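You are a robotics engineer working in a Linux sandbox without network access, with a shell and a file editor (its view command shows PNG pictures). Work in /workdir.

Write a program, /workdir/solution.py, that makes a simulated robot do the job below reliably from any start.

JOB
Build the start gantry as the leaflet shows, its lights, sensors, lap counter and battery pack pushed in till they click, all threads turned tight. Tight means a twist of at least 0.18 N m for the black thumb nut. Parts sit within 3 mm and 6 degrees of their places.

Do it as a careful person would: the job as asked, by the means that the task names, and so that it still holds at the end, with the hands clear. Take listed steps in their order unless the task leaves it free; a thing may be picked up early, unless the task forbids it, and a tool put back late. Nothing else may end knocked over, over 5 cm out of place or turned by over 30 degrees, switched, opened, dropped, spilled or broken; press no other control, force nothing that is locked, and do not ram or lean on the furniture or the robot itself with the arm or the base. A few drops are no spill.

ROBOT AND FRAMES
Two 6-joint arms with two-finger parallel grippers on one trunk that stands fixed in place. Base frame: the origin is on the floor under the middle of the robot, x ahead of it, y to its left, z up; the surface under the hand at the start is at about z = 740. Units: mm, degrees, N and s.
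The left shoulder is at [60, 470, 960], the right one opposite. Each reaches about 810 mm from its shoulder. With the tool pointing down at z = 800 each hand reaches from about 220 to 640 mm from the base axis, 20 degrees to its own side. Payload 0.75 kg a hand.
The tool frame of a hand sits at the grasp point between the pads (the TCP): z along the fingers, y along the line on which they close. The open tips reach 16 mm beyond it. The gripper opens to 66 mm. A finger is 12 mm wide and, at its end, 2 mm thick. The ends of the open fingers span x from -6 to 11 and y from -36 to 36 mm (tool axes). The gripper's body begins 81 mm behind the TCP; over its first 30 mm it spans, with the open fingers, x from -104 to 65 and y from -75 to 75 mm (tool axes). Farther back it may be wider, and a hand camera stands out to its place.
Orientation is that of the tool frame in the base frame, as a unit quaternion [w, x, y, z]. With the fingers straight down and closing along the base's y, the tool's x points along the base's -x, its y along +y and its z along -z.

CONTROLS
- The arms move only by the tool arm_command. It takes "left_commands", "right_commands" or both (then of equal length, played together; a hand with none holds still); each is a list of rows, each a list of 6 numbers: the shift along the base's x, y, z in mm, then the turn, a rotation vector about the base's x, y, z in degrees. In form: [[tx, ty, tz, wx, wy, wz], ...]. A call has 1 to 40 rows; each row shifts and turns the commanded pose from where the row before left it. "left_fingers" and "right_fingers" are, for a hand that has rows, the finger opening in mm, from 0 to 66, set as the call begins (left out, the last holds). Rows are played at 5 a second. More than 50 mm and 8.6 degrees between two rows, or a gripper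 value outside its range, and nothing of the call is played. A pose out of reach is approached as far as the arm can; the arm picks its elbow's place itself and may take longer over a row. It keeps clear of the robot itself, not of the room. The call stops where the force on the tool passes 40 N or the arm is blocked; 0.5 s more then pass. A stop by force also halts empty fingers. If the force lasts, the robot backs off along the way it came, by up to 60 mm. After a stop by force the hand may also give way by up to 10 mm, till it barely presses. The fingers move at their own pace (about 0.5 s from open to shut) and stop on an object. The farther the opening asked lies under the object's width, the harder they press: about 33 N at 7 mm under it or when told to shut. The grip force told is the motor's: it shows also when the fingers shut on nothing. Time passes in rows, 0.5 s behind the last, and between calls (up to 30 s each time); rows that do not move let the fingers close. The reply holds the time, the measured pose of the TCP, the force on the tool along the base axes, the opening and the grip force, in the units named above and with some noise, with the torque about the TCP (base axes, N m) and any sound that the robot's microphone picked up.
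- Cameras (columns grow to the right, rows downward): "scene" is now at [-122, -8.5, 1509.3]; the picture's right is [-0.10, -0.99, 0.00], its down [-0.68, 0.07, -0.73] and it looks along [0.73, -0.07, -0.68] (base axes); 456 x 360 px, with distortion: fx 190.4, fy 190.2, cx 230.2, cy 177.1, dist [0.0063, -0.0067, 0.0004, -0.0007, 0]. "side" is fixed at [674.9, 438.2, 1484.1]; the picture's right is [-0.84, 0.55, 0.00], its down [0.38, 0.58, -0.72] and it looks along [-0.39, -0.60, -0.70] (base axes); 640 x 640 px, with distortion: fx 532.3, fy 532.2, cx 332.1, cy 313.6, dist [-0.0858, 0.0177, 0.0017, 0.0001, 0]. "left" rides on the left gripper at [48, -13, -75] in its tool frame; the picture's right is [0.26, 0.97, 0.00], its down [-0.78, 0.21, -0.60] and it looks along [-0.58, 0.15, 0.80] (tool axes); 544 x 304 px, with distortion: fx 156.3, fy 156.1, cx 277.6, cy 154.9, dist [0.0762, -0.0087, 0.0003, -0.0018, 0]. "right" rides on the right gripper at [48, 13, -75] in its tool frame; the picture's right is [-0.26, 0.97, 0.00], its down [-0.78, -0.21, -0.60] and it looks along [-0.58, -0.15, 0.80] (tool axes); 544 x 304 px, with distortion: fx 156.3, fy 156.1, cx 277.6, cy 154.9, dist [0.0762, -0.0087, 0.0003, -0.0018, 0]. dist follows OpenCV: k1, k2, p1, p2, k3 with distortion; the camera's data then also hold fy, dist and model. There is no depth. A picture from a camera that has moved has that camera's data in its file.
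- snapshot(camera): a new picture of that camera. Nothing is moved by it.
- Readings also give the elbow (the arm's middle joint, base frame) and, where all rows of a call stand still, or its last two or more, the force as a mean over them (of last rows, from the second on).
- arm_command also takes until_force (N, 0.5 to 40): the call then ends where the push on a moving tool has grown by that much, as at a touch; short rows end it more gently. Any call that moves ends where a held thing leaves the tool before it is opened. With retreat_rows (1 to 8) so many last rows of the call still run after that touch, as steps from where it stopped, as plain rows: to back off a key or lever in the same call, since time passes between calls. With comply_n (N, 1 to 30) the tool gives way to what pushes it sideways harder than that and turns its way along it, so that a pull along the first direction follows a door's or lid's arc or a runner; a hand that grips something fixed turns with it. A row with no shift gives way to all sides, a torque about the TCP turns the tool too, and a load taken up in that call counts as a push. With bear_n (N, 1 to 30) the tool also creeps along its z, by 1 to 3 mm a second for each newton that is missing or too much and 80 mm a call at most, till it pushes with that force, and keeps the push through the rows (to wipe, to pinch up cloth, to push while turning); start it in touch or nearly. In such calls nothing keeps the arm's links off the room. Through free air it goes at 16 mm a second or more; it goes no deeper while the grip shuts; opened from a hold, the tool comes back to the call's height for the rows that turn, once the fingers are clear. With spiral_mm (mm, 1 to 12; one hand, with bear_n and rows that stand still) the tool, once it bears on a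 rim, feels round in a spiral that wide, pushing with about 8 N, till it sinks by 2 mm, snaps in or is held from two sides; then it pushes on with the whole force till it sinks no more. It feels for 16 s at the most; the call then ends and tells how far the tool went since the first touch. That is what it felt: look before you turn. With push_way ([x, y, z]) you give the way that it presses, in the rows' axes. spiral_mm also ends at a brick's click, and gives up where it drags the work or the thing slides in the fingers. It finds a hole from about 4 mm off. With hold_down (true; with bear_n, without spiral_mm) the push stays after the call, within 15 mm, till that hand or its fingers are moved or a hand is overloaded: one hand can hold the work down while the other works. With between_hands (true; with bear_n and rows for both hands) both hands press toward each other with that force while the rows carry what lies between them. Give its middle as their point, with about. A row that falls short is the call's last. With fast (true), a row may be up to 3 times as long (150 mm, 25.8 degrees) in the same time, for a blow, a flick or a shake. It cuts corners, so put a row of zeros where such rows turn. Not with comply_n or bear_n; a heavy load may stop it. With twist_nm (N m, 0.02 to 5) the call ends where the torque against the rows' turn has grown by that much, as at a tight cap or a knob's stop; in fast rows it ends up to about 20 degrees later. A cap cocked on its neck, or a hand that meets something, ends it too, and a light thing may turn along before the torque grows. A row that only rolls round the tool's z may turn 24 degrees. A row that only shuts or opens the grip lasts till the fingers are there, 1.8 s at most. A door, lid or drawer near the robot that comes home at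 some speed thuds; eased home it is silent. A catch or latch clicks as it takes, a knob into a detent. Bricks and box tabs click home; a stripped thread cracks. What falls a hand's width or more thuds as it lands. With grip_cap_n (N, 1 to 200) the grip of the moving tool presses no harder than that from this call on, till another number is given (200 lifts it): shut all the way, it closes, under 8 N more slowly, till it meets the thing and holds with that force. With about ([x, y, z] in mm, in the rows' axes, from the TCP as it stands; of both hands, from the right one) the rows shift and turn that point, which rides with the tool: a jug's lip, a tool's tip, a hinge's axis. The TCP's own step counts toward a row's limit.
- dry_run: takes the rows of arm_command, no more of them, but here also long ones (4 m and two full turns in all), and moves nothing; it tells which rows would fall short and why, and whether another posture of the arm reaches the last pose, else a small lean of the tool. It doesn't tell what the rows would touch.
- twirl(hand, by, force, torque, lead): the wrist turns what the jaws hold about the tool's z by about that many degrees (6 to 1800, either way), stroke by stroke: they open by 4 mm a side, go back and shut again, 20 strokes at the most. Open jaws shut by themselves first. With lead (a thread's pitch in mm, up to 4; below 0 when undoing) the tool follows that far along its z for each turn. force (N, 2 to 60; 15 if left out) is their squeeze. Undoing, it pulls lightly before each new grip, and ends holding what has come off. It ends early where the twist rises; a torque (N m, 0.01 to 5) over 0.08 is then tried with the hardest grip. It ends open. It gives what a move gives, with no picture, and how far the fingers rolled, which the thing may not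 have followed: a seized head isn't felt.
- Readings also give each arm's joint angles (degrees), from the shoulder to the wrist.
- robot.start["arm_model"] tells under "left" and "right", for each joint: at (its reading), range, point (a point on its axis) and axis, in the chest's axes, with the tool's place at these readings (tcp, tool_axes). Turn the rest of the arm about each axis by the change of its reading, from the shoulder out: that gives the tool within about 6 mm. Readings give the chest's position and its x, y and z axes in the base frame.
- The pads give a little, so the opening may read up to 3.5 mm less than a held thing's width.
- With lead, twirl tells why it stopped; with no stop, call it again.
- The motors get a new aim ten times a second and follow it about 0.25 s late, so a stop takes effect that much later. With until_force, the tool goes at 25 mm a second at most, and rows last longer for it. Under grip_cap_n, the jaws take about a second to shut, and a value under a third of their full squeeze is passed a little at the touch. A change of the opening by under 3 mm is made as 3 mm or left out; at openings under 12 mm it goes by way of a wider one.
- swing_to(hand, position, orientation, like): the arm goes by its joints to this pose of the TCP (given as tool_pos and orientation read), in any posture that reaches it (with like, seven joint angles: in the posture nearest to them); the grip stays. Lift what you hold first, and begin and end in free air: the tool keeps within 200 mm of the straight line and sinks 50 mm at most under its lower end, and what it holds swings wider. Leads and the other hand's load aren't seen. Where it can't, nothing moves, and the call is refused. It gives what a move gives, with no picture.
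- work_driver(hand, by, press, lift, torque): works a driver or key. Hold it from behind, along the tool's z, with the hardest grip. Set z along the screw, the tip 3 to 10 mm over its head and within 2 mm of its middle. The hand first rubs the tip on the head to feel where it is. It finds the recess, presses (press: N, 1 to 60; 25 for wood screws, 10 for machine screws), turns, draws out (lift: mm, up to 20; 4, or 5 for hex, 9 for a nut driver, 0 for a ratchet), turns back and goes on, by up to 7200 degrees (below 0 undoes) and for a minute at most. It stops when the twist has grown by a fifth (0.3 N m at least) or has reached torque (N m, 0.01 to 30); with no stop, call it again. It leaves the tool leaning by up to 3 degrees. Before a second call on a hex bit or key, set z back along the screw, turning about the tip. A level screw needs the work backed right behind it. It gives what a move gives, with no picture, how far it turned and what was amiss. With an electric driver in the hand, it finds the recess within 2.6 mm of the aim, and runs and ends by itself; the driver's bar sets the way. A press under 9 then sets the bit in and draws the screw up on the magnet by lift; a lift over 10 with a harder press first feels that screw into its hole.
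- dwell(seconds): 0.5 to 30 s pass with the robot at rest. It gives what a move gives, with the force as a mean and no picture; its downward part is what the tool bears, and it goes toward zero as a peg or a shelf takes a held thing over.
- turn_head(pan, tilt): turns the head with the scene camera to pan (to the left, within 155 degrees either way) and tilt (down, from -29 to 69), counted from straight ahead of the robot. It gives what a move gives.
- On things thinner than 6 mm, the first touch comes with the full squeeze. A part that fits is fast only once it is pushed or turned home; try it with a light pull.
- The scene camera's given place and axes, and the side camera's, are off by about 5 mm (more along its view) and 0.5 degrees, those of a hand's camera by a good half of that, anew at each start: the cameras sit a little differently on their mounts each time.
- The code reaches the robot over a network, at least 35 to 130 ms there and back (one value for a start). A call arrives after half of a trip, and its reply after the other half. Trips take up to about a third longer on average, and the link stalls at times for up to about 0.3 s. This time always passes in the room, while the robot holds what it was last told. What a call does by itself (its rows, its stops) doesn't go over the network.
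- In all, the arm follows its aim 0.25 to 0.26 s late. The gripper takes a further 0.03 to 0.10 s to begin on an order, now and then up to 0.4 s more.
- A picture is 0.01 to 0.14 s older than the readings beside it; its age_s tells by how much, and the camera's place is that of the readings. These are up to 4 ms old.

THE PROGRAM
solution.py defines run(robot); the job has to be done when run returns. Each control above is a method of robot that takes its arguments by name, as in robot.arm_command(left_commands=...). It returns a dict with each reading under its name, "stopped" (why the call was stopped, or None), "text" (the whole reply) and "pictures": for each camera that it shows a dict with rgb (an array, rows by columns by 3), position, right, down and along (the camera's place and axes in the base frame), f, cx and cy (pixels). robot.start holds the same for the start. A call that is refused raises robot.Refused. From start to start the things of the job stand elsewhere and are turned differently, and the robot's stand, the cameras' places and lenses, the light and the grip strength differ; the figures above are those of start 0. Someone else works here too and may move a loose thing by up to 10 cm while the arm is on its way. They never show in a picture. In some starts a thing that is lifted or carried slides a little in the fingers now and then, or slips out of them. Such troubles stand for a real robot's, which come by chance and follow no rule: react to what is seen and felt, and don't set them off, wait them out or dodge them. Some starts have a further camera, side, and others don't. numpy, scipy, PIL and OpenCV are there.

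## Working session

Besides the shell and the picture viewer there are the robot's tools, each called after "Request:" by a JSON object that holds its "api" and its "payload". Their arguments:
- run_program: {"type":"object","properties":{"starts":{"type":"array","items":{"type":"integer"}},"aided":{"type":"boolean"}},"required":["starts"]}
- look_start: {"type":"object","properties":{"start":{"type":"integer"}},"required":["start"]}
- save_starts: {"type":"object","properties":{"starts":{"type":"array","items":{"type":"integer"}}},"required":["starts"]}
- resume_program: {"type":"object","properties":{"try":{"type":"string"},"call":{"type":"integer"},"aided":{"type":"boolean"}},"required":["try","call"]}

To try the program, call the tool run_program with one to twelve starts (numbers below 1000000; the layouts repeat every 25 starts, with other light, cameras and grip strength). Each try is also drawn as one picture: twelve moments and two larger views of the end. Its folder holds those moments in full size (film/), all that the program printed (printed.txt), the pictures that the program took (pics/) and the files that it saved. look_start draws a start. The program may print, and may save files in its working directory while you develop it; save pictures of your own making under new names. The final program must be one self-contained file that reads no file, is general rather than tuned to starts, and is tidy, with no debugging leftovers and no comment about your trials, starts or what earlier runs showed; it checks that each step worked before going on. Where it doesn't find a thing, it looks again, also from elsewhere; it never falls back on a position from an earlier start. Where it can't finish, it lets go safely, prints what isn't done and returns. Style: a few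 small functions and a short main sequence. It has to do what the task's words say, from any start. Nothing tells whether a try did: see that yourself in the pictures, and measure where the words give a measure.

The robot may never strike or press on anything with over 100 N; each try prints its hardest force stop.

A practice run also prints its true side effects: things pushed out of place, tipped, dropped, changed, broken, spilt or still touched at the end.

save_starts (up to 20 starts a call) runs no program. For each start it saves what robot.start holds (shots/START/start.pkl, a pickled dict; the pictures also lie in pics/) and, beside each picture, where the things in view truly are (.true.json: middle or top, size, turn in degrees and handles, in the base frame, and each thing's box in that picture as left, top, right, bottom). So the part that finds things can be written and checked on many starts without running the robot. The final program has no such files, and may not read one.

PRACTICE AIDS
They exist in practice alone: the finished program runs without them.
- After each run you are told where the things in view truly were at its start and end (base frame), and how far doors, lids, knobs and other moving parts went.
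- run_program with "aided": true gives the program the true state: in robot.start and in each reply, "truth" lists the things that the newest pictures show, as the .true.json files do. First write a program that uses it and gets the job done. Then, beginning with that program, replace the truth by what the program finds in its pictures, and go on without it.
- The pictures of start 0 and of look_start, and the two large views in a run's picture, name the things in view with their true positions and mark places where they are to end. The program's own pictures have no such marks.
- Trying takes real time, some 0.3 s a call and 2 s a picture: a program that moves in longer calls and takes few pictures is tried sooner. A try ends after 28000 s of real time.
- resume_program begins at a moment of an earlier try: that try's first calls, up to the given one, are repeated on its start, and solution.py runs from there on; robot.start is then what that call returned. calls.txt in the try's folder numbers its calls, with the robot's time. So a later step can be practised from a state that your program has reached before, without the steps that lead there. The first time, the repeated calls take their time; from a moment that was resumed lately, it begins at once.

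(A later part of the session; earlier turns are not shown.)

```bash
cd /workdir/dev; cat src/i_plan.py src/f_world.py
```

```text
# ---------------------------------------------------------------- planning the grasps

SLACK = 9.0    # how much wider than a part the fingers open
REGRASP = 3.0  # the cost of setting a part down and taking it anew
DEPOTS = [(300, 0), (390, 0), (300, 110), (300, -110), (330, 240), (450, 260), (300, -230), (330, -500), (500, -300)]


def grasps(sort):
    """The ways to hold a part: its poses in the tool's frame, the widths held, and their costs."""
    options = []
    for point, axis, width, cost in sort.holds:
        for sign, swing, depth in grid([1, -1], np.arange(0, 360, 15), [3, 7, 13]).reshape(-1, 3):
            y, z = sign * axis, rot(swing * axis) @ np.cross(axis, np.roll(axis.round(), 1))
            tool = pose(point, np.column_stack([np.cross(y, z), y, z])) @ pose(depth * Z - TIPS)
            options.append((inv(tool), width, cost + 0.012 * (13 - depth) ** 2))
    grips, widths, costs = map(np.array, zip(*options))
    free = crowding(hand_at(inv(grips), widths + SLACK), HAND[:, 3], [(sort.shape, pose())], 1) < 1
    return grips[free], widths[free], costs[free]


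def raised(tools, height):
    """The tools moved up as steeply as fingers on both sides of a part allow."""
    return shifted(tools, height * unit(Z - tools[..., :3, 1] * tools[..., 2:3, 1]))


def effort(arm, tools, openings, things=None):
    """The cost of bringing the tool down to each pose. Without the things it is a quick estimate."""
    costs, shape = np.full(tools.shape[:-2], np.inf), tools.shape[:-2]
    fair = (tools[..., 2, 2] < -0.15) & (np.abs(tools[..., 2, 1]) < (0.65 if things else 0.14))
    tools, openings = tools[fair], np.broadcast_to(openings, shape)[fair]
    if not len(tools):
        return costs
    q, sights = arm.flaws.joints(tools), unit(tools[:, :3, :3] @ arm.flaws.mount[:3, 3])
    cost = strain(q) + 2 * (1 + tools[:, 2, 2]) + 1.5 * (1 - sights[:, 2]) + 10 * tools[:, 2, 1] ** 2
    floor = pinch((tools[:, 2, :3] @ HAND[:, :3].T + tools[:, 2, 3:] - HAND[:, 3]).min(1) - TABLE, 5)
    if things:
        cost[floor > BLOCKED] = np.inf
        for height in (0, 12, 26, 45):
            left = np.flatnonzero(cost < 3 * BLOCKED)
            if len(left):
                q = arm.flaws.joints(raised(tools[left], height))
                cost[left] += strain(q) / 4 + risk(arm, np.nan_to_num(q), openings[left], things, 5) * (0.4 if height else 1)
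        for failure in arm.world.failures:
            cost += 3 * np.exp(-((difference(tools, failure) / 25) ** 2).sum(1))
    costs[fair] = cost if things else cost + floor + 0.7
    return costs


def placements(world, part):
    """Poses in which the part may be set down on free bits of the table, and their costs."""
    sort, things = part.sort, world.things(part) + world.room[:-1] + [(TRUNK, pose())]
    low, high = world.bounds
    spots = grid(np.arange(low[0] + 40, high[0] - 60, 12), np.arange(low[1] + 60, high[1] - 60, 12), TABLE + 5).reshape(-1, 3)
    behind, aside, _ = apply(inv(world.leaflet.T), spots).T
    spots = spots[(behind < 0) | (np.abs(aside) > 230)]
    narrow = crowding(spots[:, None], np.full(1, 18.0), things, 70)
    spots = [spots[np.argmin(narrow + (np.linalg.norm(spots[:, :2] - depot, axis=1) / 110) ** 2)] for depot in DEPOTS]
    poses, costs = [], []
    for up, cost in sort.rests:
        for k, spot in enumerate(spots * int(cost < NEVER)):
            turns = rot(np.outer(np.arange(0, 360 / len(sort.spins) if abs(up[2]) == 1 else 360, 45) + 15 * (k % 3), Z)) @ align(up, Z)
            poses += list(resting(part.shape, turns, spot - turns @ part.shape.middle))
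            costs += [cost] * len(turns)
    dots = apply(np.array(poses), part.shape.dots[::6])
    return np.array(poses), REGRASP + np.array(costs) + 4 * crowding(dots, np.zeros(dots.shape[1]), things, 18)


def plan(world, part, goal):
    """The first move on the cheapest way that brings the part to the goal, directly or by way of the table.

    Returns the whole cost, the arm, the grip, the width held, and where to set the part down (None for the goal).
    """
    sort, things = part.sort, world.obstacles(part)
    grips, widths, wear = grasps(sort)
    carrier = [arm for arm in world.arms if arm.held]
    for arm in carrier:
        grips, widths, wear = np.vstack([grips, arm.grip[None]]), np.r_[widths, arm.width + 1], np.r_[wear, 0]

    def rate(T, things=None):
        tools = (T @ sort.spins)[:, None] @ inv(grips)
        return np.concatenate([effort(arm, tools, widths + SLACK, things).min(0) + wear / 2 for arm in world.arms])

    last = rate(goal, things)
    if carrier:
        first = np.full(len(last), np.inf)
        first[(world.arms.index(carrier[0]) + 1) * len(grips) - 1] = 0
    else:
        first = rate(part.T, things)
    cost, grasp, target = (first + last).min(), (first + last).argmin(), None
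    if cost > first.min() + last.min() + REGRASP + 2 or min(first[grasp], last[grasp]) < last[grasp] > BLOCKED:
        poses, fees = placements(world, part)
        stops, exact = np.array([rate(T) for T in poses]), set()
        while True:
            route, cost = cheapest(first, stops, fees, last)
            unsure = {stop for _, stop in route[:-1]} - exact
            if not unsure or np.isinf(cost):
                break
            for stop in unsure:
                stops[stop] = rate(poses[stop], things)
            exact |= unsure
        grasp, target = route[0][0], poses[route[0][1]] if route[1:] else None
    return cost, world.arms[grasp // len(grips)], grips[grasp % len(grips)], widths[grasp % len(grips)], target


def cheapest(first, stops, fees, last):
    """The cheapest chain of (grasp, stop) pairs, given each grasp's cost at the start, at each stop and at the goal."""
    rests = [last]
    for _ in range(3):
        values = fees + (stops + rests[-1]).min(1)
        rests.append((stops + values[:, None]).min(0))
    count = int(np.argmin([(first + rest).min() for rest in rests]))
    route, grasp = [], (first + rests[count]).argmin()
    cost = (first + rests[count])[grasp]
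    for rest in rests[:count][::-1]:
        stop = (stops[:, grasp] + fees + (stops + rest).min(1)).argmin()
        route.append((grasp, stop))
        grasp = (stops[stop] + rest).argmin()
    return route + [(grasp, None)], cost


# ---------------------------------------------------------------- the workplace and the room in it

class Trouble(Exception):
    """Something did not go as planned."""


class Stopped(Trouble):
    """A move ended early."""


class Lost(Trouble):
    """A thing is not where it was thought to be."""

    def __init__(self, thing):
        super().__init__(f'the {thing.sort.name if thing.sort else "base"} is not where it was')
        thing.lost, thing.losses = True, thing.losses + 1


class Thing:
    """A shape at a pose, None while unknown. A part has a sort too, and a seat on the base once it is put there."""

    def __init__(self, shape, sort=None):
        self.shape, self.sort, self.T, self.seat = shape, sort, None, None
        self.quality, self.lost, self.losses = 0, False, 0

    @property
    def middle(self):
        return apply(self.T, self.shape.middle)


class World:
    def __init__(self, robot):
        self.robot = robot
        self.arms = [Arm(self, name) for name in SIDES]
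        self.base, self.holder, self.leaflet = Thing(BASE), Thing(HOLDER), Thing(LEAFLET)
        self.parts = [Thing(sort.shape, sort=sort) for sort in SORTS for _ in range(sort.count)]
        self.room, self.bounds, self.failures = [], None, []

    def things(self, *skipped):
        """The shapes and poses of all that is known to be on the table."""
        skipped += tuple(arm.held for arm in self.arms)
        return [(thing.shape, thing.T) for thing in [self.base, self.holder, self.leaflet] + self.parts
                if thing.T is not None and thing not in skipped]

    def obstacles(self, *skipped):
        """The things and the room; while parts are missing, also all the space in which they may be."""
        missing = [part.sort for part in self.parts if part.T is None]
        return self.things(*skipped) + self.room + [(UNKNOWN, pose((TABLE + (106 if POSTS in missing else 45)) * Z))] * bool(missing)

    def move_base(self, T, place=np.zeros(3)):
        """Note where the base is, with all that is built on it: level on the table, and with this place as in T."""
        turn = rot(heading(T[:3, 0]) * Z)
        self.base.T = pose([*(apply(T, place) - turn @ place)[:2], TABLE], turn)
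        for part in self.parts:
            if part.seat is not None:
                part.T = self.base.T @ part.seat


def hand_balls():
    """Balls that fill the hand, with a margin: x, y, z, radius, and the share of the opening that is added to y."""
    balls = [(53, 0, -85, 24, 0), (30, 0, -92, 16, 0), (-4, 0, -120, 36, 0), (0, 0, -160, 48, 0), (0, 0, -200, 48, 0)]
    balls += [(x, y, -92, 19, 0) for x in (-9, 4) for y in np.linspace(-61, 61, 7)]
    for back in (1, 5, 10, 16, 23, 31, 40, 50, 61, 72):
        radius = min(0.8 + 0.19 * back, 11)
        balls += [(x, side * (min(1.4 + 0.4 * back, 27) - radius), TIPS[2] - back, radius + 0.05 * back, side / 2)
                  for x in np.linspace(radius - 2.2 - back / 3, 8.1 + 0.25 * back - radius, 3) for side in (-1, 1)]
    return np.array(balls + [(-50, 0, -128, 26, 0), (-78, 0, -122, 34, 0), (-92, 0, -114, 32, 0)])


HAND = hand_balls()
UNKNOWN = Shape(box((0, 1500), (-1500, 1500), (-500, 0), 'table'), dots=20)
TRUNK = Shape(box((-400, 182), (-700, 700), (700, 840), 'black'),
              *[lathe([(r, 800), (r, top)], 'black', 60, y) for y in (-470, 470) for r, top in [(100, 870), (65, 1000)]])


def hand_at(tools, openings):
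    """The middles of the hand's balls."""
    return apply(tools, HAND[:, :3]) + (np.reshape(openings, (-1, 1)) * HAND[:, 4])[..., None] * tools[:, None, :3, 1]


def pinch(gaps, margin):
    """The cost of leaving so little room: 0 with the margin, 1 at a touch and steeply more beyond."""
    return np.clip(1 - gaps / margin, 0, 1) ** 2 + 4 * np.maximum(-gaps, 0)


def crowding(balls, radii, things, margin):
    """For each set of balls, the cost of how near it comes to the things."""
    cost, reach = np.zeros(len(balls)), radii + margin
    low, high = (balls - reach[:, None]).min(1), (balls + reach[:, None]).max(1)
    for shape, T in things:
        corners = apply(T, shape.points)
        sets = np.flatnonzero(((high > corners.min(0)) & (low < corners.max(0))).all(1))
        n, m = np.nonzero(balls[sets, :, 2] - reach < corners[:, 2].max())
        local = apply(inv(T), balls[sets[n], m])
        near = (np.abs(local - shape.middle) < np.ptp(shape.points, axis=0) / 2 + reach[m, None]).all(1)
        if near.any():
            gaps = np.min([s.distance(local[near]) for s in shape.solids if not s.flat], 0) - radii[m[near]]
            least = np.full(len(balls), np.inf)
            np.minimum.at(least, sets[n[near]], gaps)
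            cost += pinch(least, margin)
    return cost


def strain(q):
    """The cost of joint angles near their limits; infinite beyond them."""
    room = np.nan_to_num(np.minimum(q - LOWEST, HIGHEST - q), nan=-1)
    return np.where(room.min(1) > 0, 2 * (np.clip(1 - room / [20, 15, 19, 20, 20, 15], 0, 1) ** 2).sum(1), np.inf)


def risk(arm, q, openings, things, margin, laden=False):
    """The cost of how near the arm (if laden, with its part) comes to the things and the robot itself at these angles."""
    tools = arm.flaws.tools(q)
    hand, joints = hand_at(tools, openings), chain(arm.side, q)[1] + arm.flaws.foot
    forearm = joints[:, 3:4] + np.linspace(0.1, 1, 9)[:, None] * (joints[:, 2:3] - joints[:, 3:4])
    folded = (np.linalg.norm(hand[:, -2:, None] - forearm[:, None, :3], axis=3) - HAND[-2:, 3:4]).min((1, 2)) - 24
    things = things + [(TRUNK, pose(arm.flaws.foot))]
    cost = crowding(np.hstack([hand, forearm]), np.r_[HAND[:, 3], [38] * 9], things, margin) + pinch(folded, 5)
    if laden:
        dots = arm.held.shape.dots[::len(arm.held.shape.dots) // 80]
        cost += crowding(apply(tools @ arm.grip, dots), np.zeros(len(dots)), things, margin)
    return cost


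# ---------------------------------------------------------------- moving about

DOWN = np.diag([-1.0, 1, -1])
BLOCKED = 8.0  # a cost that is too high to take


def aimed(azimuth, lean, roll=0.0):
    """The tool pointing down, leaned so that it points toward the azimuth, and rolled."""
    return rot(np.multiply.outer(azimuth, Z)) @ rot(np.multiply.outer(lean, -Y)) @ DOWN @ rot(np.multiply.outer(roll, Z))


def ladder(arm, q):
    """Joint angles for the same tool pose, for higher ones nearer the shoulder, and for the arm drawn in."""
    tool = arm.flaws.tools(q[None])[0]
    inward = unit((shoulder(arm.side) - tool[:3, 3]) * [1, 1, 0])
    rungs = arm.flaws.joints(shifted(tool, np.array([45 * Z, 100 * Z + 15 * inward, 170 * Z + 50 * inward])))
    return [q, *rungs[np.isfinite(strain(rungs))], np.array([q[0], -18, 112, 0, 86, q[5]])]


def travel(arm, tool):
    """Take the tool to a pose by the shortest of several ways that keeps clear of everything."""
    goal, things = arm.flaws.joints(tool)[0], arm.world.obstacles()
    if np.isinf(strain(goal[None])[0]):
        raise Trouble('a place is out of reach')
    limit = 4 + risk(arm, np.array([arm.q, goal]), arm.width, things, 22, arm.held).max()

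    def toll(a, b):
        costs = risk(arm, arm.between(a, b, 0.7), arm.width, things, 22, arm.held)
        return 0.3 + 0.1 * len(costs) + costs.sum() + 1000 * (costs.max() > limit)

    stops, routes = ladder(arm, arm.q) + ladder(arm, goal)[::-1], [(0, [])]
    for j, stop in enumerate(stops[1:], 1):
        routes.append(min((cost + toll(stops[i], stop), route + [j]) for i, (cost, route) in enumerate(routes)))
    cost, route = routes[-1]
    if cost > 1000:
        arm.world.failures.append(tool)
        raise Trouble('there is no free way')
    arm.trim, arm.trims = 0, 0
    for j in route:
        arm.follow(arm.between(arm.q, stops[j], 0.6 if arm.held else 1.0))


def glide(arm, tool, stride=12.0):
    """Take the tool to a pose in a straight line."""
    step = difference(tool, arm.tool)
    count = int(max(np.linalg.norm(step[:3]) / stride, np.linalg.norm(step[3:]) / 4)) + 1
    path = arm.flaws.joints(nudged(arm.tool, np.outer(np.arange(1, count + 1) / count, step)))
    path = path[np.isfinite(path).all(1)]
    if len(path):
        arm.follow(np.clip(path, LOWEST - 3, HIGHEST + 3))


def park(arm):
    """Take the arm out of the other's way, unless it is there."""
    tool = pose([270, -470 * arm.side, 1000], aimed(0, 0))
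    if np.linalg.norm(difference(tool, arm.tool)) > 30:
        travel(arm, tool)


def take_turn(arm):
    for other in arm.world.arms:
        if other is not arm:
            park(other)
```

```bash
cd /workdir/dev; cat src/j_skills.py
```

```text
# ---------------------------------------------------------------- fine moves

def joints_for(arm, tools):
    path = arm.flaws.joints(tools)
    if not np.isfinite(path).all():
        raise Trouble('a place is out of reach')
    return path


def approach(arm, tool, height):
    take_turn(arm)
    travel(arm, raised(tool, height))
    arm.relax()


def settle(arm, tool, leeway=1):
    """Bring the tool to a pose from above, each joint with a run-up that makes its friction known, and trim off the miss."""
    shares = np.array([1, 1, 1, 0.75, 0.5, 0.3, 0.15, 0, 0])[:, None]
    path = joints_for(arm, raised(tool, 11 * shares))
    arm.way = np.where(path[-1] - path[0] > -0.05, 1, -1)
    path -= shares * arm.way * np.maximum(0.35 - np.abs(path[-1] - path[0]), 0)
    for attempt in (1, 2, 3):
        arm.play(arm.eased(path, np.outer(np.sign(np.arange(len(path)) - 1.5), arm.way)))
        miss = difference(tool, arm.tool)
        NOTE('    settle', miss)
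        trim = arm.trim + (path[-1] - arm.q) / (arm.trims + 1.15)
        arm.trim, arm.trims = trim / max(np.abs(trim).max() / 2, 1), min(arm.trims + 1, 2)
        if (np.abs(miss) / [0.5, 0.5, 1.5, 0.6, 0.6, 0.4]).max() < attempt * leeway:
            break


def sink(arm, start, end):
    """Go on from a settled pose to a lower one."""
    step = difference(end, start)
    count = int(np.linalg.norm(step[:3]) / 2.5) + 1
    path = joints_for(arm, nudged(start, np.outer(np.r_[np.arange(1, count + 1) / count, 1], step)))
    arm.play(arm.eased(path, arm.way))


def wiggle(arm, tool):
    """Take the held part round a pose in a small spiral, twisting it to and fro, and come back to the pose."""
    phases = np.radians(np.arange(0, 810, 45))
    sizes = np.r_[np.linspace(1, 2.4, len(phases) - 2), 1, 0]
    steps = np.outer(np.cos(phases), [1, 0, 0, 0, 0, 0]) + np.outer(np.sin(phases), [0, 1, 0, 0, 0, 0])
    steps[:, 5] = min(25 / arm.held.shape.radius, 0.9) * (len(arm.held.sort.spins) <= 4) * np.sin(1.5 * phases)
    path = joints_for(arm, nudged(tool, sizes[:, None] * steps))
    ways = np.sign(np.diff(path, axis=0, prepend=path[-1:]))
    ways[:, 1], ways[-1] = arm.way[1], arm.way
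    arm.play(arm.eased(path, ways))
    NOTE('  wiggled', difference(arm.tool, tool), arm.force)


def best_spin(arm, part, T, grip, width):
    """Of the poses that look like T, the one in which the part is best reached with this grip."""
    poses = T @ part.sort.spins
    return poses[effort(arm, shifted(poses, Z) @ inv(grip), width + SLACK, arm.world.obstacles(part)).argmin()]


# ---------------------------------------------------------------- taking and setting down

def pick(arm, part, grip, width):
    """Take the part with that grip, after a last look at it."""
    world, sort = arm.world, part.sort
    part.T = best_spin(arm, part, part.T, grip, width)
    take_turn(arm)
    arm.fingers(min(width + 24, 66), 1)
    approach(arm, part.T @ inv(grip), 45)
    view = look(arm)
    view.explain(seen_by(view, world.things(part)) + view.fingers)
    T, agreement = polish(world, part, part.T, [view], 2.5)
    quality = appraise(world, part, [(T, agreement)], [view])[0]
    T = min(T @ sort.spins, key=lambda spun: np.abs(spun - part.T)[:3, :3].sum())
    NOTE('pick', sort.name, arm.name, 'lean', angle((T @ inv(grip))[:3, 2], -Z), agreement, quality, difference(T @ pose(part.shape.middle), part.T @ pose(part.shape.middle)))
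    if quality < max(0.65 - 0.12 * part.losses, 0.25):
        raise Lost(part)
    part.T, tool = T, T @ inv(grip)
    world.failures.append(tool)
    arm.fingers(width + SLACK, 1)
    settle(arm, raised(tool, 24))
    for height in (12, 0):
        sink(arm, raised(tool, height + 12), raised(tool, height))
        NOTE('  miss', difference(raised(tool, height), arm.tool))
        if np.linalg.norm(difference(raised(tool, height), arm.tool)[:3]) > 6.5:
            raise Lost(part)
    arm.fingers(0, 5)
    NOTE('  width', arm.width, width)
    if abs(arm.width + 1 - width) > 3.5:
        arm.fingers(width + SLACK)
        raise Lost(part)
    world.failures.pop()
    arm.held, arm.grip = part, pinched(inv(arm.tool) @ part.T, grip)
    glide(arm, shifted(arm.tool, 45 * Z), 8)


def pinched(found, planned):
    """The grip that results when the fingers square up and centre a part that they found at that pose."""
    turn = align(found[:3, :3] @ planned[1, :3].round(), Y)
    held = inv(planned) @ [*(TIPS - 7 * Z), 1]
    return pose((found @ held)[:3] * [1, 0, 1] - turn @ found[:3, :3] @ held[:3], turn @ found[:3, :3])


def check_grip(arm, view):
    """Fit the held part's pose in the hand to the picture. It may have slid, but a big slide has to be plain to see."""
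    part, pads = arm.held, arm.tool @ pose(TIPS - 7 * Z)
    held, results = inv(pads) @ arm.tool @ arm.grip, []
    slides = grid(np.arange(-8, 9, 2), 0, np.arange(-8, 11, 2), 0, np.arange(-40, 41, 5), 0).reshape(-1, 6)
    scores = match(part.shape, pads @ nudged(pose(), slides) @ held, [view], 2)[0]
    likeliest = slides[np.argmax(scores * (1 - np.linalg.norm(slides / [65, 1, 65, 1, 250, 1], axis=1)))]
    for slide in [pose(), nudged(pose(), likeliest), pose(5 * Z), *pose(R=rot(np.outer([-20, -10, 10, 20], Y)))]:
        part.T = pads @ slide @ held
        motion, quality = fit(arm.world, [part], [view], pads, [1.5, 0.4, 1.5, 0.6, 2.5, 0.6], (5, 3, 2))
        T = motion @ part.T
        edges = 1 + len(outline(view, seen_by(view, [(part.shape, T)]) + view.fingers, 0, 2.0)[0])
        if results:
            turn = np.linalg.norm(difference(T, results[0][1])[3:])
            quality = quality * min(edges / results[0][2], 1) ** 0.5 - 0.08 - 0.003 * turn
        results.append((quality, T, edges))
    NOTE('  grip', [round(float(results[0][0]), 2), round(float(max(r[0] for r in results[1:])), 2)], difference(inv(pads) @ max(results, key=lambda result: result[0])[1] @ inv(arm.grip) @ pose(TIPS - 7 * Z), pose()))
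    part.quality, part.T, _ = max(results, key=lambda result: result[0])
    arm.grip = inv(arm.tool) @ part.T


def shift_grip(arm):
    """Take the held part, which stands in its seat, a little higher up."""
    part, T, tool = arm.held, arm.tool @ arm.grip, raised(arm.tool, 3)
    part.T, arm.held = T, None
    arm.fingers(arm.width + 1 + SLACK, 4)
    settle(arm, tool)
    arm.fingers(0, 5)
    arm.held, arm.grip = part, inv(arm.tool) @ T


def let_go(arm, T):
    """Leave the held part at this pose: stop pushing, open the fingers and draw them away."""
    arm.held.T, arm.held = T, None
    arm.relax()
    arm.fingers(arm.width + 1 + SLACK, 4)
    glide(arm, raised(arm.tool, 35), 7)


def set_down(arm, T):
    """Put the held part on the table."""
    T = best_spin(arm, arm.held, T, arm.grip, arm.width)
    approach(arm, T @ inv(arm.grip), 30)
    check_grip(arm, look(arm))
    tool = T @ inv(arm.grip)
    settle(arm, raised(tool, 7), 4)
    sink(arm, raised(tool, 7), raised(tool, -3))
    NOTE('  down', difference(arm.tool, tool))
    if arm.tool[2, 3] > tool[2, 3] + 10:
        arm.world.failures.append(tool)
        raise Trouble(f'the {arm.held.sort.name} does not get down to the table')
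    let_go(arm, T)


def put_aside(arm):
    """Put the held part on the handiest free bit of the table."""
    poses, fees = placements(arm.world, arm.held)
    tools = poses[:, None] @ arm.held.sort.spins @ inv(arm.grip)
    set_down(arm, poses[np.argmin(fees + effort(arm, tools, arm.width + SLACK, arm.world.obstacles(arm.held)).min(1))])


# ---------------------------------------------------------------- putting in

def sight_gantry(arm, view, place):
    """The base's pose as this picture shows it, at its best round that place on it."""
    world = arm.world
    beams = [part for part in world.parts if part.seat is not None and part.sort is BEAMS]
    held = [(arm.held.shape, arm.tool @ arm.grip)] if arm.held else []
    frame = pose(apply(world.base.T, place))
    motion, agreement = fit(world, [world.base] + beams, [view], frame, [4, 4, 2, 0.5, 0.5, 1.5], (7, 4, 2, 2), held)
    NOTE('  gantry', agreement, difference(motion @ frame, frame))
    if agreement < 0.4:
        raise Lost(world.base)
    if beams:
        camera, view.camera = view.camera, inv(motion) @ view.camera
        held = [(shape, inv(motion) @ T) for shape, T in held]
        spread = [1.5, 1.5, 0.3, 0.05, 0.05, 0.4]
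        second, agreement = fit(world, beams if place[2] > 70 else [world.base], [view], frame, spread, (3, 2), held)
        NOTE('    then', agreement, difference(second @ frame, frame))
        view.camera, motion = camera, motion @ second
    base = motion @ world.base.T
    world.move_base(base, place)
    return base


def take_aim(arm, seat):
    """From a new picture: the held part's pose when it is in the seat, and how far above that its foot still is."""
    view = look(arm)
    check_grip(arm, view)
    goal, feet = sight_gantry(arm, view, seat[:3, 3]) @ seat, arm.held.shape.points
    misses = (apply(arm.held.T, feet) - apply(goal, feet))[feet[:, 2] < 0.5]
    NOTE('  aim', misses.mean(0), misses[:, 2].max(), difference(arm.held.T, goal)[3:], arm.force)
    return goal, misses[:, 2].max()


def feel_depth(arm, seat, depth):
    """How far the held nut is from where pictures show it: felt by resting it on the stud, beside its bore."""
    above = shifted(arm.world.base.T @ seat, (depth + 5) * Z + 5 * arm.tool[:3, 1]) @ inv(arm.grip)
    settle(arm, above, 2)
    sink(arm, above, shifted(above, -13 * Z))
    _, gap = take_aim(arm, seat)
    sight = arm.held.middle - (arm.tool @ arm.flaws.mount)[:3, 3]
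    NOTE('  depth', depth - gap)
    return sight / sight[2] * np.clip(depth - gap, -4, 4)


def enter(arm, seat, depth):
    """Feel the held part's foot into the seat, which is that deep. Returns the tool's poses: now, and with the part home."""
    part = arm.held
    approach(arm, arm.world.base.T @ seat @ inv(arm.grip), depth + 25)
    goal, _ = take_aim(arm, seat)
    if part.quality < 0.42 - 0.08 * part.losses:
        put_aside(arm)
        raise Lost(part)
    error = feel_depth(arm, seat, depth) if part.sort is NUTS else 0 * Z
    for offset in [0 * X, 0 * X, *[1.5 * level(azimuth) for azimuth in (0, 180, 90, 270)]]:
        settle(arm, shifted(goal, (depth + 4) * Z + offset - error) @ inv(arm.grip), 1.5)
        goal, _ = take_aim(arm, seat)
        above = shifted(goal, (depth + 4) * Z + offset - error) @ inv(arm.grip)
        if np.abs(difference(above, arm.tool)[[0, 1, 5]] / [1, 1, 0.5]).max() > 0.6:
            settle(arm, above)
        probe = shifted(above, -10.5 * Z)
        sink(arm, above, probe)
        NOTE('  probe', difference(arm.tool, probe), arm.force)
        if arm.tool[2, 3] - probe[2, 3] > 2.5 or part.sort is BEAMS:
            wiggle(arm, probe)
        goal, gap = take_aim(arm, seat)
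        if gap + error[2] < depth - 2:
            return probe, shifted(goal, -error) @ inv(arm.grip)
    arm.world.failures.append(goal @ inv(arm.grip))
    raise Trouble(f'the {part.sort.name} does not go in')


def feed(arm, tool, home):
    """Lower the held part from that pose of the tool till it is home, and work it loose where it sticks."""
    start = tool[2, 3] - home[2, 3]
    for height in np.linspace(start, -2, int(max(start, 0) / 6) + 2)[1:]:
        sink(arm, tool, shifted(home, height * Z))
        tool = shifted(home, height * Z)
        NOTE('  feed', height, difference(arm.tool, tool), arm.force)
        if arm.tool[2, 3] - tool[2, 3] > 3.7:
            wiggle(arm, tool)


def push(arm, home):
    """Push the held part straight down, harder and harder, till it clicks or the force is high."""
    q = joints_for(arm, home)
    give = -GIVE * np.degrees(jacobian(arm.side, q[0], (home @ arm.grip)[:3, 3])[2]) / 1000
    for force in range(6, 40, 5):
        if arm.clicked or np.linalg.norm(arm.force) > 34:
            break
        with suppress(Stopped):
            arm.play(arm.eased(q, arm.way) + np.outer([force - 2, force, force], give))
        NOTE('  push', force, difference(arm.tool, home), arm.force)
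        if arm.aim is None:
            break


def leave(arm, seat):
    arm.held.seat = seat
    let_go(arm, arm.world.base.T @ seat)


def inspect(arm, part):
    """The pose at which a new picture shows a part that has been put into its seat."""
    view = look(arm)
    sight_gantry(arm, view, part.seat[:3, 3])
    motion, agreement = fit(arm.world, [part], [view], part.T, [1.5, 1.5, 3, 1.5, 1.5, 1.5])
    NOTE('  left', agreement, difference(motion @ part.T, part.T))
    if agreement < 0.25:
        part.seat = None
        raise Lost(part)
    return motion @ part.T


def drive_in(arm, seat, depth, clicking):
    """Put the held part into the seat till it clicks or, if it has no catch, is seen to be home."""
    seat = inv(arm.world.base.T) @ best_spin(arm, arm.held, arm.world.base.T @ seat, arm.grip, arm.width)
    arm.clicked = False
    tool, home = enter(arm, seat, depth)
    for attempt in range(4):
        feed(arm, tool, home)
        if clicking and (arm.tool[2, 3] - home[2, 3] < depth - 5.5 or attempt > 1):
            push(arm, home)
        if clicking and arm.clicked:
            return leave(arm, seat)
        if clicking:
            arm.relax()
        goal, gap = take_aim(arm, seat)
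        if not clicking and gap < 3:
            return leave(arm, seat)
        NOTE('** not home', gap)
        if clicking and gap < 4.5 and attempt == 1:
            shift_grip(arm)
        home = goal @ inv(arm.grip)
        tool = shifted(home, (gap + 1) * Z)
        sink(arm, arm.tool, tool)
    arm.world.failures.append(home)
    raise Trouble(f'the {arm.held.sort.name} does not go home')


def click_in(arm, seat, depth):
    drive_in(arm, seat, depth, True)


def slide_in(arm, seat, depth):
    """Put in a part that goes home by its weight, and see that it stays there."""
    part = arm.held
    drive_in(arm, seat, depth, False)
    T = inspect(arm, part)
    if T[2, 3] > part.T[2, 3] + 3:
        part.seat, part.T = None, T
        raise Trouble(f'the {part.sort.name} is not home')


# ---------------------------------------------------------------- the nuts

TIGHT = 0.28  # N m on the wrist, its own friction included
ROUND_NUT = 48.0  # the opening at which the fingers turn freely round a nut


def stroke(arm, T, grip):
    """The turns of the nut, step by step, along the longest clockwise stroke that the hand can make with this grip."""
    turns = pose(R=rot(np.outer(np.arange(0, -720, -7.5), Z)))
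    q = arm.flaws.joints(T @ turns @ inv(grip))
    things = arm.world.obstacles(*[part for part in arm.world.parts if part.seat is not None])
    free = strain(q) + risk(arm, np.nan_to_num(q), ROUND_NUT, things, 12) < 1.3
    free[1:] &= np.abs(np.diff(q, axis=0)).max(1) < 20
    lengths = np.zeros(len(free) + 1, int)
    for i in reversed(range(len(free))):
        lengths[i] = free[i] * (lengths[i + 1] + 1)
    return turns[lengths.argmax():][:np.clip(lengths.max(), 1, 38)]


def start_nut(arm, seat, depth):
    """Set the held nut on its stud and turn it on, bearing down lightly, as far as the hand can."""
    turns = stroke(arm, arm.world.base.T @ seat, arm.grip)
    _, home = enter(arm, seat @ turns[0], depth)
    NOTE('  first stroke', len(turns))
    spin(arm, shifted(home, -4.5 * Z) @ arm.grip @ inv(turns[0]) @ turns @ inv(arm.grip))
    leave(arm, shifted(seat, -3 * Z))


def twist(arm):
    """The clockwise torque that the hand exerts."""
    return -arm.moment @ arm.tool[:3, 2]


def spin(arm, tools):
    """Turn the gripped nut along these poses of the tool, a bit at a time. Returns whether it has met resistance."""
    path = joints_for(arm, tools)
    for first in range(0, len(path), 4):
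        try:
            arm.follow(path[first:first + 4], twist_nm=0.11)
        except Stopped:
            NOTE('  stopped', first, twist(arm), arm.width, arm.force)
            return True
        NOTE('  turned', first, twist(arm), arm.width, arm.force, difference(arm.tool, tools[:first + 4][-1]))
        if twist(arm) > 0.16 or arm.width < 23:
            arm.relax()
            return True
    return False


def prove(arm, tools):
    """Turn the gripped nut on in small steps. Returns whether it is tight."""
    path = joints_for(arm, tools[:7])
    for q in (path[1:, None] * [[0.5], [1]] + path[:-1, None] * [[0.5], [0]]).reshape(-1, 6):
        arm.follow(q[None])
        NOTE('  step', twist(arm), arm.width, arm.force)
        if twist(arm) > TIGHT:
            arm.relax()
            return True
    return False


def tighten(world, nut):
    """Turn a nut down its stud, stroke by stroke, till it has proved tight in two fresh grips."""
    grips = [inv(pose(9.5 * Z, aimed(0, lean)) @ pose(8 * Z - TIPS)) for lean in (0, 10, -10, 20, -20, 30, -30, 40, -40)]
    arm, grip, turns = max(((arm, grip, stroke(arm, nut.T, grip)) for arm in world.arms for grip in grips),
                           key=lambda way: len(way[2]) * way[1][2, 2] ** 10)
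    NOTE('tighten', arm.name, angle(grip[2, :3], -Z), len(turns))
    take_turn(arm)
    arm.fingers(ROUND_NUT, 1)
    approach(arm, nut.T @ turns[0] @ inv(grip), 25)
    inspect(arm, nut)
    firm = 0
    for _ in range(600 // len(turns) + 10):
        tools = sight_gantry(arm, look(arm), nut.seat[:3, 3]) @ nut.seat @ turns @ inv(grip)
        settle(arm, tools[0], 3)
        arm.fingers(0, 4)
        if abs(arm.width - 25) > 3:
            arm.fingers(ROUND_NUT)
            raise Trouble('the fingers miss the thumb nut')
        firm = (firm + 1) * (prove if firm else spin)(arm, tools)
        arm.fingers(ROUND_NUT)
        if firm == 3:
            return glide(arm, raised(arm.tool, 35), 7)
        back = joints_for(arm, raised(tools, 11))[::-1]
        arm.follow(back[np.abs(back - arm.q).sum(1).argmin():])
    raise Trouble('the thumb nut does not get tight')
```

```bash
cd /workdir/dev; cat src/c_models.py src/d_vision.py
```

```text
# ---------------------------------------------------------------- the things
# A thing's frame lies at the middle of its foot, with the axes that it has in the finished gantry.

TABLE, PLATE = 740.0, 6.0


def socket(x, y, outer, inner, top, colour):
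    (a, b), (c, d), (e, f), (g, h) = span(x, outer[0]), span(y, outer[1]), span(x, inner[0]), span(y, inner[1])
    return [box(xs, ys, (PLATE, top), colour)
            for xs, ys in [((a, e), (c, d)), ((f, b), (c, d)), ((e, f), (c, g)), ((e, f), (h, d))]]


def base_shape(squares):
    solids = [box(span(0, 110), span(0, 350), (0, PLATE), 'plate'),
              box((9.5, 39.5), span(0, 239), PLATE + 0.2, 'black' if squares else 'mirror', face=Z)]
    solids += [box(span(14.5 + 10 * i, 10), span(9.955 * (11.5 - j), 9.955), PLATE + 0.25, 'white', face=Z)
               for i in range(3) for j in range(24) if squares and (i + j) % 2 == 0]
    solids += [box((-54.3, 2.3), span(y, 3.2), PLATE + 0.1, 'white', face=Z) for y in (-108, 0, 108)]
    solids += [] if squares else [box(span(0, 140), span(0, 380), 0, 'table', face=Z)]
    solids += socket(-33, 140, (22.8, 46.8), (8.8, 32.8), 16.5, 'black')
    solids += socket(-33, -148, (26.3, 35.3), (18.3, 27.3), 21.8, 'black')
    for y in (-150, 150):
        solids += socket(25, y, (33.1, 33.1), (22.8, 22.8), 25.6, 'red')
    return Shape(*solids, dots=1200)


def post_shape():
    groove = box(11.05, span(0, 3.8), (24, 78), 'pit', face=X)
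    return Shape(box(span(0, 22), span(0, 22), (0, 80), 'mirror'), box(span(0, 22), span(0, 22), 80.05, 'steel', face=Z),
                 lathe([(3, 80), (3, 106)], 'steel'),
                 *[Solid(groove.points @ rot(a * Z).T, 'pit', face=level(a)) for a in (0, 90, 180, 270)], dots=900)


def beam_shape():
    rings = [(88, 'blue', 12.3, 6.3), (40, 'red', 9.4, 3.2), (0, 'yellow', 9.4, 3.2), (-40, 'green', 9.4, 3.2),
             (-88, 'blue', 12.3, 6.3)]
    return Shape(box(span(0, 32), span(0, 332), (0, 16), 'white'),
                 *[lathe([(outer, 16.05)], colour, y=y, face=Z) for y, colour, outer, _ in rings],
                 *[lathe([(inner, 16.1)], 'pit', y=y, face=Z) for y, _, _, inner in rings],
                 *[lathe([(3.3, 16.1)], 'pit', y=y, face=Z) for y in (-150, 150)], dots=1500)


def light_shape(colour):
    dome = [(11, 22)] + [(11 * np.cos(a), 36 + 8 * np.sin(a)) for a in np.radians([0, 20, 40, 60, 78])]
    return Shape(lathe([(1.2, 0), (3, 3), (3, 13)], 'steel'), lathe([(12, 13), (12, 22)], 'black'), lathe(dome, colour))


def finger_shape(side):
    tip = [(-2.2, 0, 16.5), (-2.2, 1.2, 16.5), (8.1, 0, 16.5), (8.1, 1.2, 16.5), (19.1, 4.4, -35.5), (19.1, 21.2, -35.5),
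           (-25.9, 6, -54.5), (-25.9, 20, -54.5)]
    root = [(x, y, z) for x, z in [(19.1, -35.5), (23, -44.5), (28, -49.5), (30.5, -56), (28, -62), (-10, -62), (-10, -55)]
            for y in (7, 24)]
    return Shape(Solid(np.multiply(tip, [1, side, 1]), 'hand'), Solid(np.multiply(root, [1, side, 1]), 'hand', traced=False))


BASE, BLURRED_BASE, POST, BEAM = base_shape(True), base_shape(False), post_shape(), beam_shape()
LIGHTS = {colour: light_shape(colour) for colour in ('red', 'yellow', 'green')}
NUT = Shape(lathe([(8, 0), (8, 4.5)], 'coal'), lathe([(12.8, 4.5), (12.8, 14)], 'coal'))
SENSOR = Shape(lathe([(4.5, 0), (6, 1.5), (6, 22)], 'black'), lathe([(10, 22), (10, 35), (9, 37.2), (7, 38)], 'blue'),
               lathe([(3.5, 38.3)], 'white', face=Z))
COUNTER = Shape(box(span(0, 8), span(0, 31), (0, 10), 'black'), bevelled(span(0, 18), span(0, 54), (10, 46), 0.75, 'orange'),
                box(-9.05, span(0, 50), (19, 44), 'olive', face=-X))
BATTERY = Shape(bevelled(span(0, 17.5), span(0, 26.5), (0, 48), 0.8, 'purple'),
                box(-8.8, span(0, 23), (18.5, 45), 'yellow', face=-X))
HOLDER = Shape(box((-78, 21), span(0, 138), (0, 24), 'wood'), box((21, 77), span(0, 138), (0, 4), 'wood'),
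               box(span(54, 20), span(25, 46), (4, 16), 'wood'), box(span(54, 9), span(25, 34), 16.05, 'pit', face=Z),
               *[lathe([(4.2, 24.05)], 'pit', -54, y, face=Z) for y in (-45.5, 0, 45.5)],
               *[lathe([(6.7, 24.05)], 'pit', -4, y, face=Z) for y in (-26, 26)])
EASEL = pose(R=rot(27 * Y))
LEAFLET = Shape(*[box((0, 3), (y, y + 105), (z, z + 99), 'white') for y in range(-210, 210, 105) for z in (0, 99, 198)])
FINGERS = {side: finger_shape(side) for side in (-1, 1)}
TIPS = np.array([2.8, 0, 16.5])  # between the ends of the fingers, in the tool's frame


class Sort:
    """What the parts of one kind share.

    colour is the one to look for; fold is the symmetry about z; rests are the directions that may point up, each with
    the cost of setting the part down so; the first of them is likelier by `habit`; holds are (point, closing axis,
    width, cost) for the fingers.
    """

    def __init__(self, name, count, shape, colour, fold, rests, holds, habit=0.04):
        self.name, self.count, self.shape, self.colour = name, count, shape, CODE[colour]
        self.spins = pose(R=rot(np.outer(np.arange(fold) * 360 / fold, Z)))
        self.rests, self.holds, self.habit = rests, holds, habit


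NEVER = np.inf
BEAMS = Sort('beam', 1, BEAM, 'yellow', 1, [(Z, 0)],
             [((0, y, 10), rot(tilt * Y) @ X, 32, abs(y) / 25 + abs(tilt) / 8) for y in (-20, 0, 20) for tilt in (-12, 0, 12)])
COUNTERS = Sort('lap counter', 1, COUNTER, 'orange', 1, [(X, 0), (-X, 0), (Y, 1), (-Y, 1), (-Z, 0.5), (Z, 2.5)],
                [((0, 0, 30), Y, 54, 0), ((0, 0, 23), Z, 46, 0.5), *[((0, y, 31), X, 18, 1) for y in (-14, 0, 14)]])
BATTERIES = Sort('battery pack', 1, BATTERY, 'purple', 1, [(-X, 0), (X, 0), (Y, 0.2), (-Y, 0.2), (Z, 0.7), (-Z, 0.7)],
                 [((0, 0, 24), Y, 26.5, 0), ((0, 0, 35), Y, 26.5, 0), ((0, 0, 33), X, 17.5, 0), ((0, 0, 24), Z, 48, 0.5)])
LAMPS = [Sort(colour + ' light', 1, shape, colour, 24, [(rot(4 * Y) @ X, 0.5), (Z, NEVER)],
              [((0, 0, 30), Y, 22, 0), ((0, 0, 22), Z, 44, 0.5)]) for colour, shape in LIGHTS.items()]
SENSORS = Sort('lane sensor', 2, SENSOR, 'blue', 24, [(X, 0.5), (rot(-11 * Y) @ X, NEVER), (-Z, NEVER), (Z, NEVER)],
               [((0, 0, 31), Y, 20, 0), ((0, 0, 19), Z, 38, 0.5)])
POSTS = Sort('post', 2, POST, 'steel', 4, [(Z, 0), (X, 0)], [((0, 0, 64), Y, 22, 0)])
NUTS = Sort('thumb nut', 2, NUT, 'coal', 24, [(Z, 0), (-Z, 0), (X, 1), (rot(44 * Y) @ Z, NEVER)], [((0, 0, 9.5), Y, 26, 0)],
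            habit=0.22)
SORTS = [BEAMS, COUNTERS, BATTERIES, *LAMPS, SENSORS, POSTS, NUTS]


# ---------------------------------------------------------------- pictures and fitting

GAMMA = 1.35


class View:
    """A picture with its lens and the pose of its camera."""

    def __init__(self, picture, camera=None):
        self.rgb = np.asarray(picture['rgb'], np.float32)
        self.focal = np.array([picture['f'], picture.get('fy', picture['f'])])
        self.centre = np.array([picture['cx'], picture['cy']])
        self.lens = np.array(picture.get('dist', np.zeros(5)), float)
        axes = np.column_stack([picture['right'], picture['down'], picture['along']])
        self.camera = pose(picture['position'], Rotation.from_matrix(axes).as_matrix()) if camera is None else camera
        self.size = np.array(self.rgb.shape[1::-1])

    def pixels(self, points):
        """Pixels of points given in the camera's frame."""
        depth = np.maximum(points[..., 2], 1e-3)
        x, y = points[..., 0] / depth, points[..., 1] / depth
        k1, k2, p1, p2, k3 = self.lens
        r2 = np.minimum(x * x + y * y, 5.0)
        gain = 1 + r2 * (k1 + r2 * (k2 + r2 * k3))
        bent = [x * gain + 2 * p1 * x * y + p2 * (r2 + 2 * np.minimum(x * x, 5)),
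                y * gain + 2 * p2 * x * y + p1 * (r2 + 2 * np.minimum(y * y, 5))]
        return np.where(points[..., 2:] > 1, np.stack(bent, -1) * self.focal + self.centre, -1e4)

    def project(self, points):
        return self.pixels(apply(inv(self.camera), points))

    def rays(self, pixels):
        """Unit rays through pixels, in the camera's frame."""
        goal = (np.asarray(pixels, float) - self.centre) / self.focal
        flat = goal.copy()
        for _ in range(8):
            ahead = np.concatenate([flat, np.ones_like(flat[..., :1])], -1)
            flat += 0.85 * (goal - (self.pixels(10 * ahead) - self.centre) / self.focal)
        return unit(np.concatenate([flat, np.ones_like(flat[..., :1])], -1))

    def inside(self, pixels, margin=2):
        return ((pixels >= margin) & (pixels <= self.size - 1 - margin)).all(-1)

    def sample(self, pixels, image=None):
        grid = pixels.astype(np.float32)
        return cv2.remap(self.rgb if image is None else image, grid[..., 0], grid[..., 1], cv2.INTER_CUBIC,
                         borderMode=cv2.BORDER_REPLICATE)

    def balance(self, table):
        """Take out the colour cast, so that the points `table` have the table's colour, and class the pixels."""
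        pixels = self.project(table)
        seen = self.sample(pixels[self.inside(pixels)][None])[0]
        seen = seen[(seen[:, 1] > 1.04 * np.maximum(seen[:, 0], seen[:, 2])) & (seen[:, 1] > 60)]
        if len(seen) > 10:
            self.rgb *= (PALETTE[CODE['table']] / np.median(seen, 0)).astype(np.float32)
        hue, saturation, brightness = cv2.split(cv2.cvtColor(cv2.GaussianBlur(self.rgb, (0, 0), 0.6), cv2.COLOR_RGB2HSV))

        def within(values, low, high, softness):
            return np.clip(np.minimum(values - low, high - values) / softness + 0.5, 0, 1)

        pale, richness = within(saturation, -1, 0.135, 0.04), saturation * np.maximum(brightness / 170, 1)
        self.likeness = np.array([200 * np.maximum(within(wrap(hue - middle), -width, width, 6), pale)
                                  * within(richness if rich[1] > 1 else saturation, *rich, 0.08)
                                  * within(brightness, *bright, 24) - 100
                                  for _, middle, width, rich, bright in COLOURS.values()], np.int8)
        self.likeness[CODE['mirror']] = np.maximum(np.minimum(self.likeness[CODE['table']], 0), self.likeness[CODE['steel']]) // 3
        self.likeness[CODE['coal']] = np.minimum(self.likeness[CODE['coal']], 200 * within(saturation * brightness, -9, 14, 5) - 100)
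        backdrop = self.likeness[[CODE['table'], CODE['wood']]].max(0).clip(0) * (brightness > 60)
        self.likeness[CODE['red']:] = np.maximum(self.likeness[CODE['red']:], -25 - 0.75 * backdrop)
        self.explain([])

    def explain(self, things):
        """Rate each pixel for each colour from -100 to 100; with 0 where known things hide it or account for it."""
        self.evidence = self.likeness.copy()
        for shape, T in things:
            masks = {}
            for solid in shape.solids:
                pixels = self.pixels(apply(T, solid.points))
                if (pixels > -1e4).all():
                    mask = masks.setdefault(solid.colour, np.zeros(self.rgb.shape[:2], np.uint8))
                    cv2.fillConvexPoly(mask, cv2.convexHull(pixels.round().astype(np.int32)), 1)
            for colour, mask in masks.items():
                mask = cv2.dilate(mask, np.ones((3, 3), np.uint8))
                for image in self.evidence[:CODE['red']] if colour < CODE['red'] else self.evidence[colour:colour + 1]:
                    image[(mask > 0) & (image > 0)] = 0
                if colour == CODE['hand']:
                    self.evidence[:, mask > 0] = 0


def seen_by(view, things):
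    return [(shape, inv(view.camera) @ T) for shape, T in things]


def match(shape, poses, views, stride=1, screens=()):
    """For each pose: the evidence for the shape's colours where it would appear, and how much of it was seen.

    What lies behind the things `screens` is left out.
    """
    score, seen = np.zeros((2, len(poses)))
    for view in views:
        T = (inv(view.camera) @ poses).astype(np.float32)
        points = apply(T, np.float32(shape.dots[::stride]))
        facing = -np.einsum('nmk,nmk->nm', np.float32(shape.normals[::stride]) @ T[:, :3, :3].swapaxes(1, 2), points)
        n, m = np.nonzero(facing > 0)
        points = points[n, m]
        pixels = view.pixels(points)
        areas = stride * shape.dot_area * view.focal[0] ** 2 * facing[n, m] / np.linalg.norm(points, axis=1) ** 3
        u, v = np.clip(pixels + 0.5, 0, view.size - 1).astype(int).T
        values = 0.01 * view.evidence[shape.colours[stride * m], v, u] * view.inside(pixels, 0)
        if screens:
            values *= cast(seen_by(view, screens), unit(points))[0] > np.linalg.norm(points, axis=1) - 3
        score += np.bincount(n, areas * values, len(poses))
        seen += np.bincount(n, areas * np.abs(values), len(poses))
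    return score, seen


def climb(shape, poses, views, spread, rounds=9, brood=24):
    """Improve each pose by random steps about the shape's middle, of shrinking size. Returns the best first."""
    centre, rng = pose(shape.middle), np.random.default_rng(0)
    poses = poses @ centre
    for size in np.geomspace(1, 0.15, rounds):
        steps = rng.normal(size=(len(poses), brood, 6)) * size * np.asarray(spread)
        steps[:, 0] = 0
        trials = nudged(np.repeat(poses, brood, 0), steps.reshape(-1, 6))
        scores = match(shape, trials @ inv(centre), views)[0].reshape(-1, brood)
        poses = trials.reshape(-1, brood, 4, 4)[np.arange(len(poses)), scores.argmax(1)]
    return poses[np.argsort(-scores.max(1))] @ inv(centre)


def cast(things, rays):
    """For camera rays and (shape, pose in the camera's frame) pairs: depth, thing, solid and colour hit first."""
    depth = np.full(len(rays), np.inf)
    hit = np.tile([-1, -1, CODE['table']], (len(rays), 1))
    for i, (shape, T) in enumerate(things):
        origin, local = inv(T)[:3, 3], rays @ T[:3, :3]

        def passing(body, among):
            offset = body.middle - origin
            return among[offset @ offset - (local[among] @ offset) ** 2 < body.radius ** 2]

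        near = passing(shape, np.arange(len(rays)))
        for j, solid in enumerate(shape.solids if len(near) else []):
            index = passing(solid, near)
            t = solid.entry(origin, local[index])
            nearer = t < depth[index]
            depth[index[nearer]], hit[index[nearer]] = t[nearer], (i, j, solid.colour)
    return depth, hit[:, 0], hit[:, 1], hit[:, 2]


def outline(view, things, which, spacing):
    """Visible points on the colour edges of things[which]: model points, pixels, normals and pairs of colours."""
    shape, T = things[which]
    a, b, n, m = shape.edges.transpose(1, 0, 2)
    sight = inv(T)[:3, 3] - a
    front, other = (n * sight).sum(1) > 0, (m * sight).sum(1) > 0
    sharp = ((n * m).sum(1) < 0.6) | (n == m).all(1)
    shown = (front != other) | (front & sharp)
    a, b, owner = a[shown], b[shown], shape.owner[shown]
    ends = apply(T, a), apply(T, b)
    length = np.linalg.norm(unit(ends[0]) - unit(ends[1]), axis=1) * view.focal[0]
    marks = np.arange(spacing / 2, length.sum(), spacing)
    i = np.searchsorted(np.cumsum(length), marks)
    points = b[i] + (a - b)[i] * ((np.cumsum(length)[i] - marks) / length[i])[:, None]
    seen = apply(T, points)
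    pixels = view.pixels(seen)
    normals = unit(view.pixels(apply(T, points + 0.05 * unit(b - a)[i])) - pixels) @ [[0, 1], [-1, 0]]
    good = view.inside(pixels, 3)
    points, seen, pixels, normals, owner = points[good], seen[good], pixels[good], normals[good], owner[i][good]
    sides = [cast(things, view.rays(pixels + s * normals)) for s in (-1.0, 1.0)]
    own = [(thing == which) & (solid == owner) for _, thing, solid, _ in sides]
    hidden = [~o & (s[0] < np.linalg.norm(seen, axis=1) - 3) & ((s[1] != which) | (s[3] == CODE['hand']))
              for o, s in zip(own, sides)]
    colours = PALETTE[np.column_stack([side[3] for side in sides])]
    good = (own[0] != own[1]) & ~hidden[0] & ~hidden[1] & (np.linalg.norm(colours[:, 1] - colours[:, 0], axis=1) > 40)
    return points[good], pixels[good], normals[good], colours[good]


def tint(rgb):
    return rgb / np.maximum(rgb.sum(-1, keepdims=True), 90)


def find_edges(view, pixels, normals, colours, reach):
    """Along each normal, the three places most like the step between the colours, and how like it they are."""
    s = np.arange(-reach - 1.0, reach + 1.01, 0.5)
    lines = pixels[:, None] + s[:, None] * normals[:, None]
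    aside = 0.7 * normals[:, None, ::-1] * [1, -1]
    profile = (view.sample(lines - aside) + view.sample(lines) + view.sample(lines + aside)) / 3
    mean = np.maximum(profile.mean(1, keepdims=True), 25)
    profile = mean * (np.maximum(profile, 0) / mean) ** GAMMA / GAMMA
    steps, change = np.diff(colours, axis=1), profile[:, 2:] - profile[:, :-2]
    tones, shift = np.diff(tint(colours), axis=1), tint(profile[:, 2:]) - tint(profile[:, :-2])
    contrast = np.linalg.norm(tones, axis=2)
    tinted = (unit(shift) * unit(tones)).sum(2) * np.minimum(np.linalg.norm(shift, axis=2) / (0.15 * contrast + 1e-9), 1)
    likeness = np.maximum((unit(change) * unit(steps)).sum(2), tinted * (contrast > 0.13))
    rise = np.linalg.norm(change, axis=2) * likeness
    strength = np.minimum(rise / (0.2 * np.linalg.norm(steps, axis=2)), 1 + rise / 300) * np.maximum(likeness, 0) ** 3
    before, here, after = rise[:, :-2], rise[:, 1:-1], rise[:, 2:]
    strength = np.where((here >= before) & (here > after) & (here > 5), strength[:, 1:-1], 0)
    places = s[2:-2] + 0.25 * (before - after) / np.minimum(before - 2 * here + after, -1e-6)
    best = np.argsort(-strength, axis=1)[:, :3]
    return np.take_along_axis(places, best, 1), np.take_along_axis(strength, best, 1)


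def fit_edges(views, arrange, fitted, spread, reaches=(6, 3, 2), spacing=2.5, noise=0.7):
    """Find the parameters x (prior: 0 +- spread) for which the things' edges lie on the pictures' edges.

    arrange(x) gives, for each view, (shape, pose in the camera's frame) pairs; `fitted` says which are traced.
    Returns x, its covariance, and for each traced thing the number of edge points and the share that agree.
    """
    spread = np.asarray(spread, float)
    x, information = np.zeros(len(spread)), np.diag(spread ** -2.0)
    counts = np.zeros((len(fitted), 2))
    for reach in reaches:
        scenes, data = arrange(x), []
        for v, view in enumerate(views):
            for k, which in enumerate(fitted):
                points, pixels, normals, colours = outline(view, scenes[v], which, spacing)
                if len(points):
                    data.append((v, k, points, pixels, normals, *find_edges(view, pixels, normals, colours, reach)))
        if not data:
            break

        def offsets(x):
            scenes = arrange(x)
            return np.concatenate([((views[v].pixels(apply(scenes[v][fitted[k]][1], points)) - pixels) * normals).sum(1)
                                   for v, k, points, pixels, normals, *_ in data])

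        places, strengths = (np.vstack([d[i] for d in data]) for i in (5, 6))
        start, origin = x.copy(), offsets(x)
        J = np.column_stack([(offsets(x + 0.01 * s * e) - origin) / (0.01 * s) for s, e in zip(spread, np.eye(len(x)))])
        for width in np.r_[np.geomspace(reach, 0.7, 8), 0.7, 0.7]:
            misses = places - (origin + J @ (x - start))[:, None]
            weights = strengths / (1 + (misses / width) ** 2) ** 2
            best = np.arange(len(misses)), weights.argmax(1)
            miss, weight = misses[best], weights[best] / noise ** 2
            information = J.T @ (J * weight[:, None]) + np.diag(spread ** -2.0)
            x = x + np.linalg.solve(information, J.T @ (weight * miss) - x / spread ** 2)
        agree = (np.abs(miss) < 0.9) & (strengths[best] > 0.25)
        owner = np.concatenate([np.full(len(d[2]), d[1]) for d in data])
        counts = np.array([[(owner == k).sum(), agree[owner == k].sum() / max((owner == k).sum(), 1)]
                           for k in range(len(fitted))])
    return x, np.linalg.inv(information), counts
```

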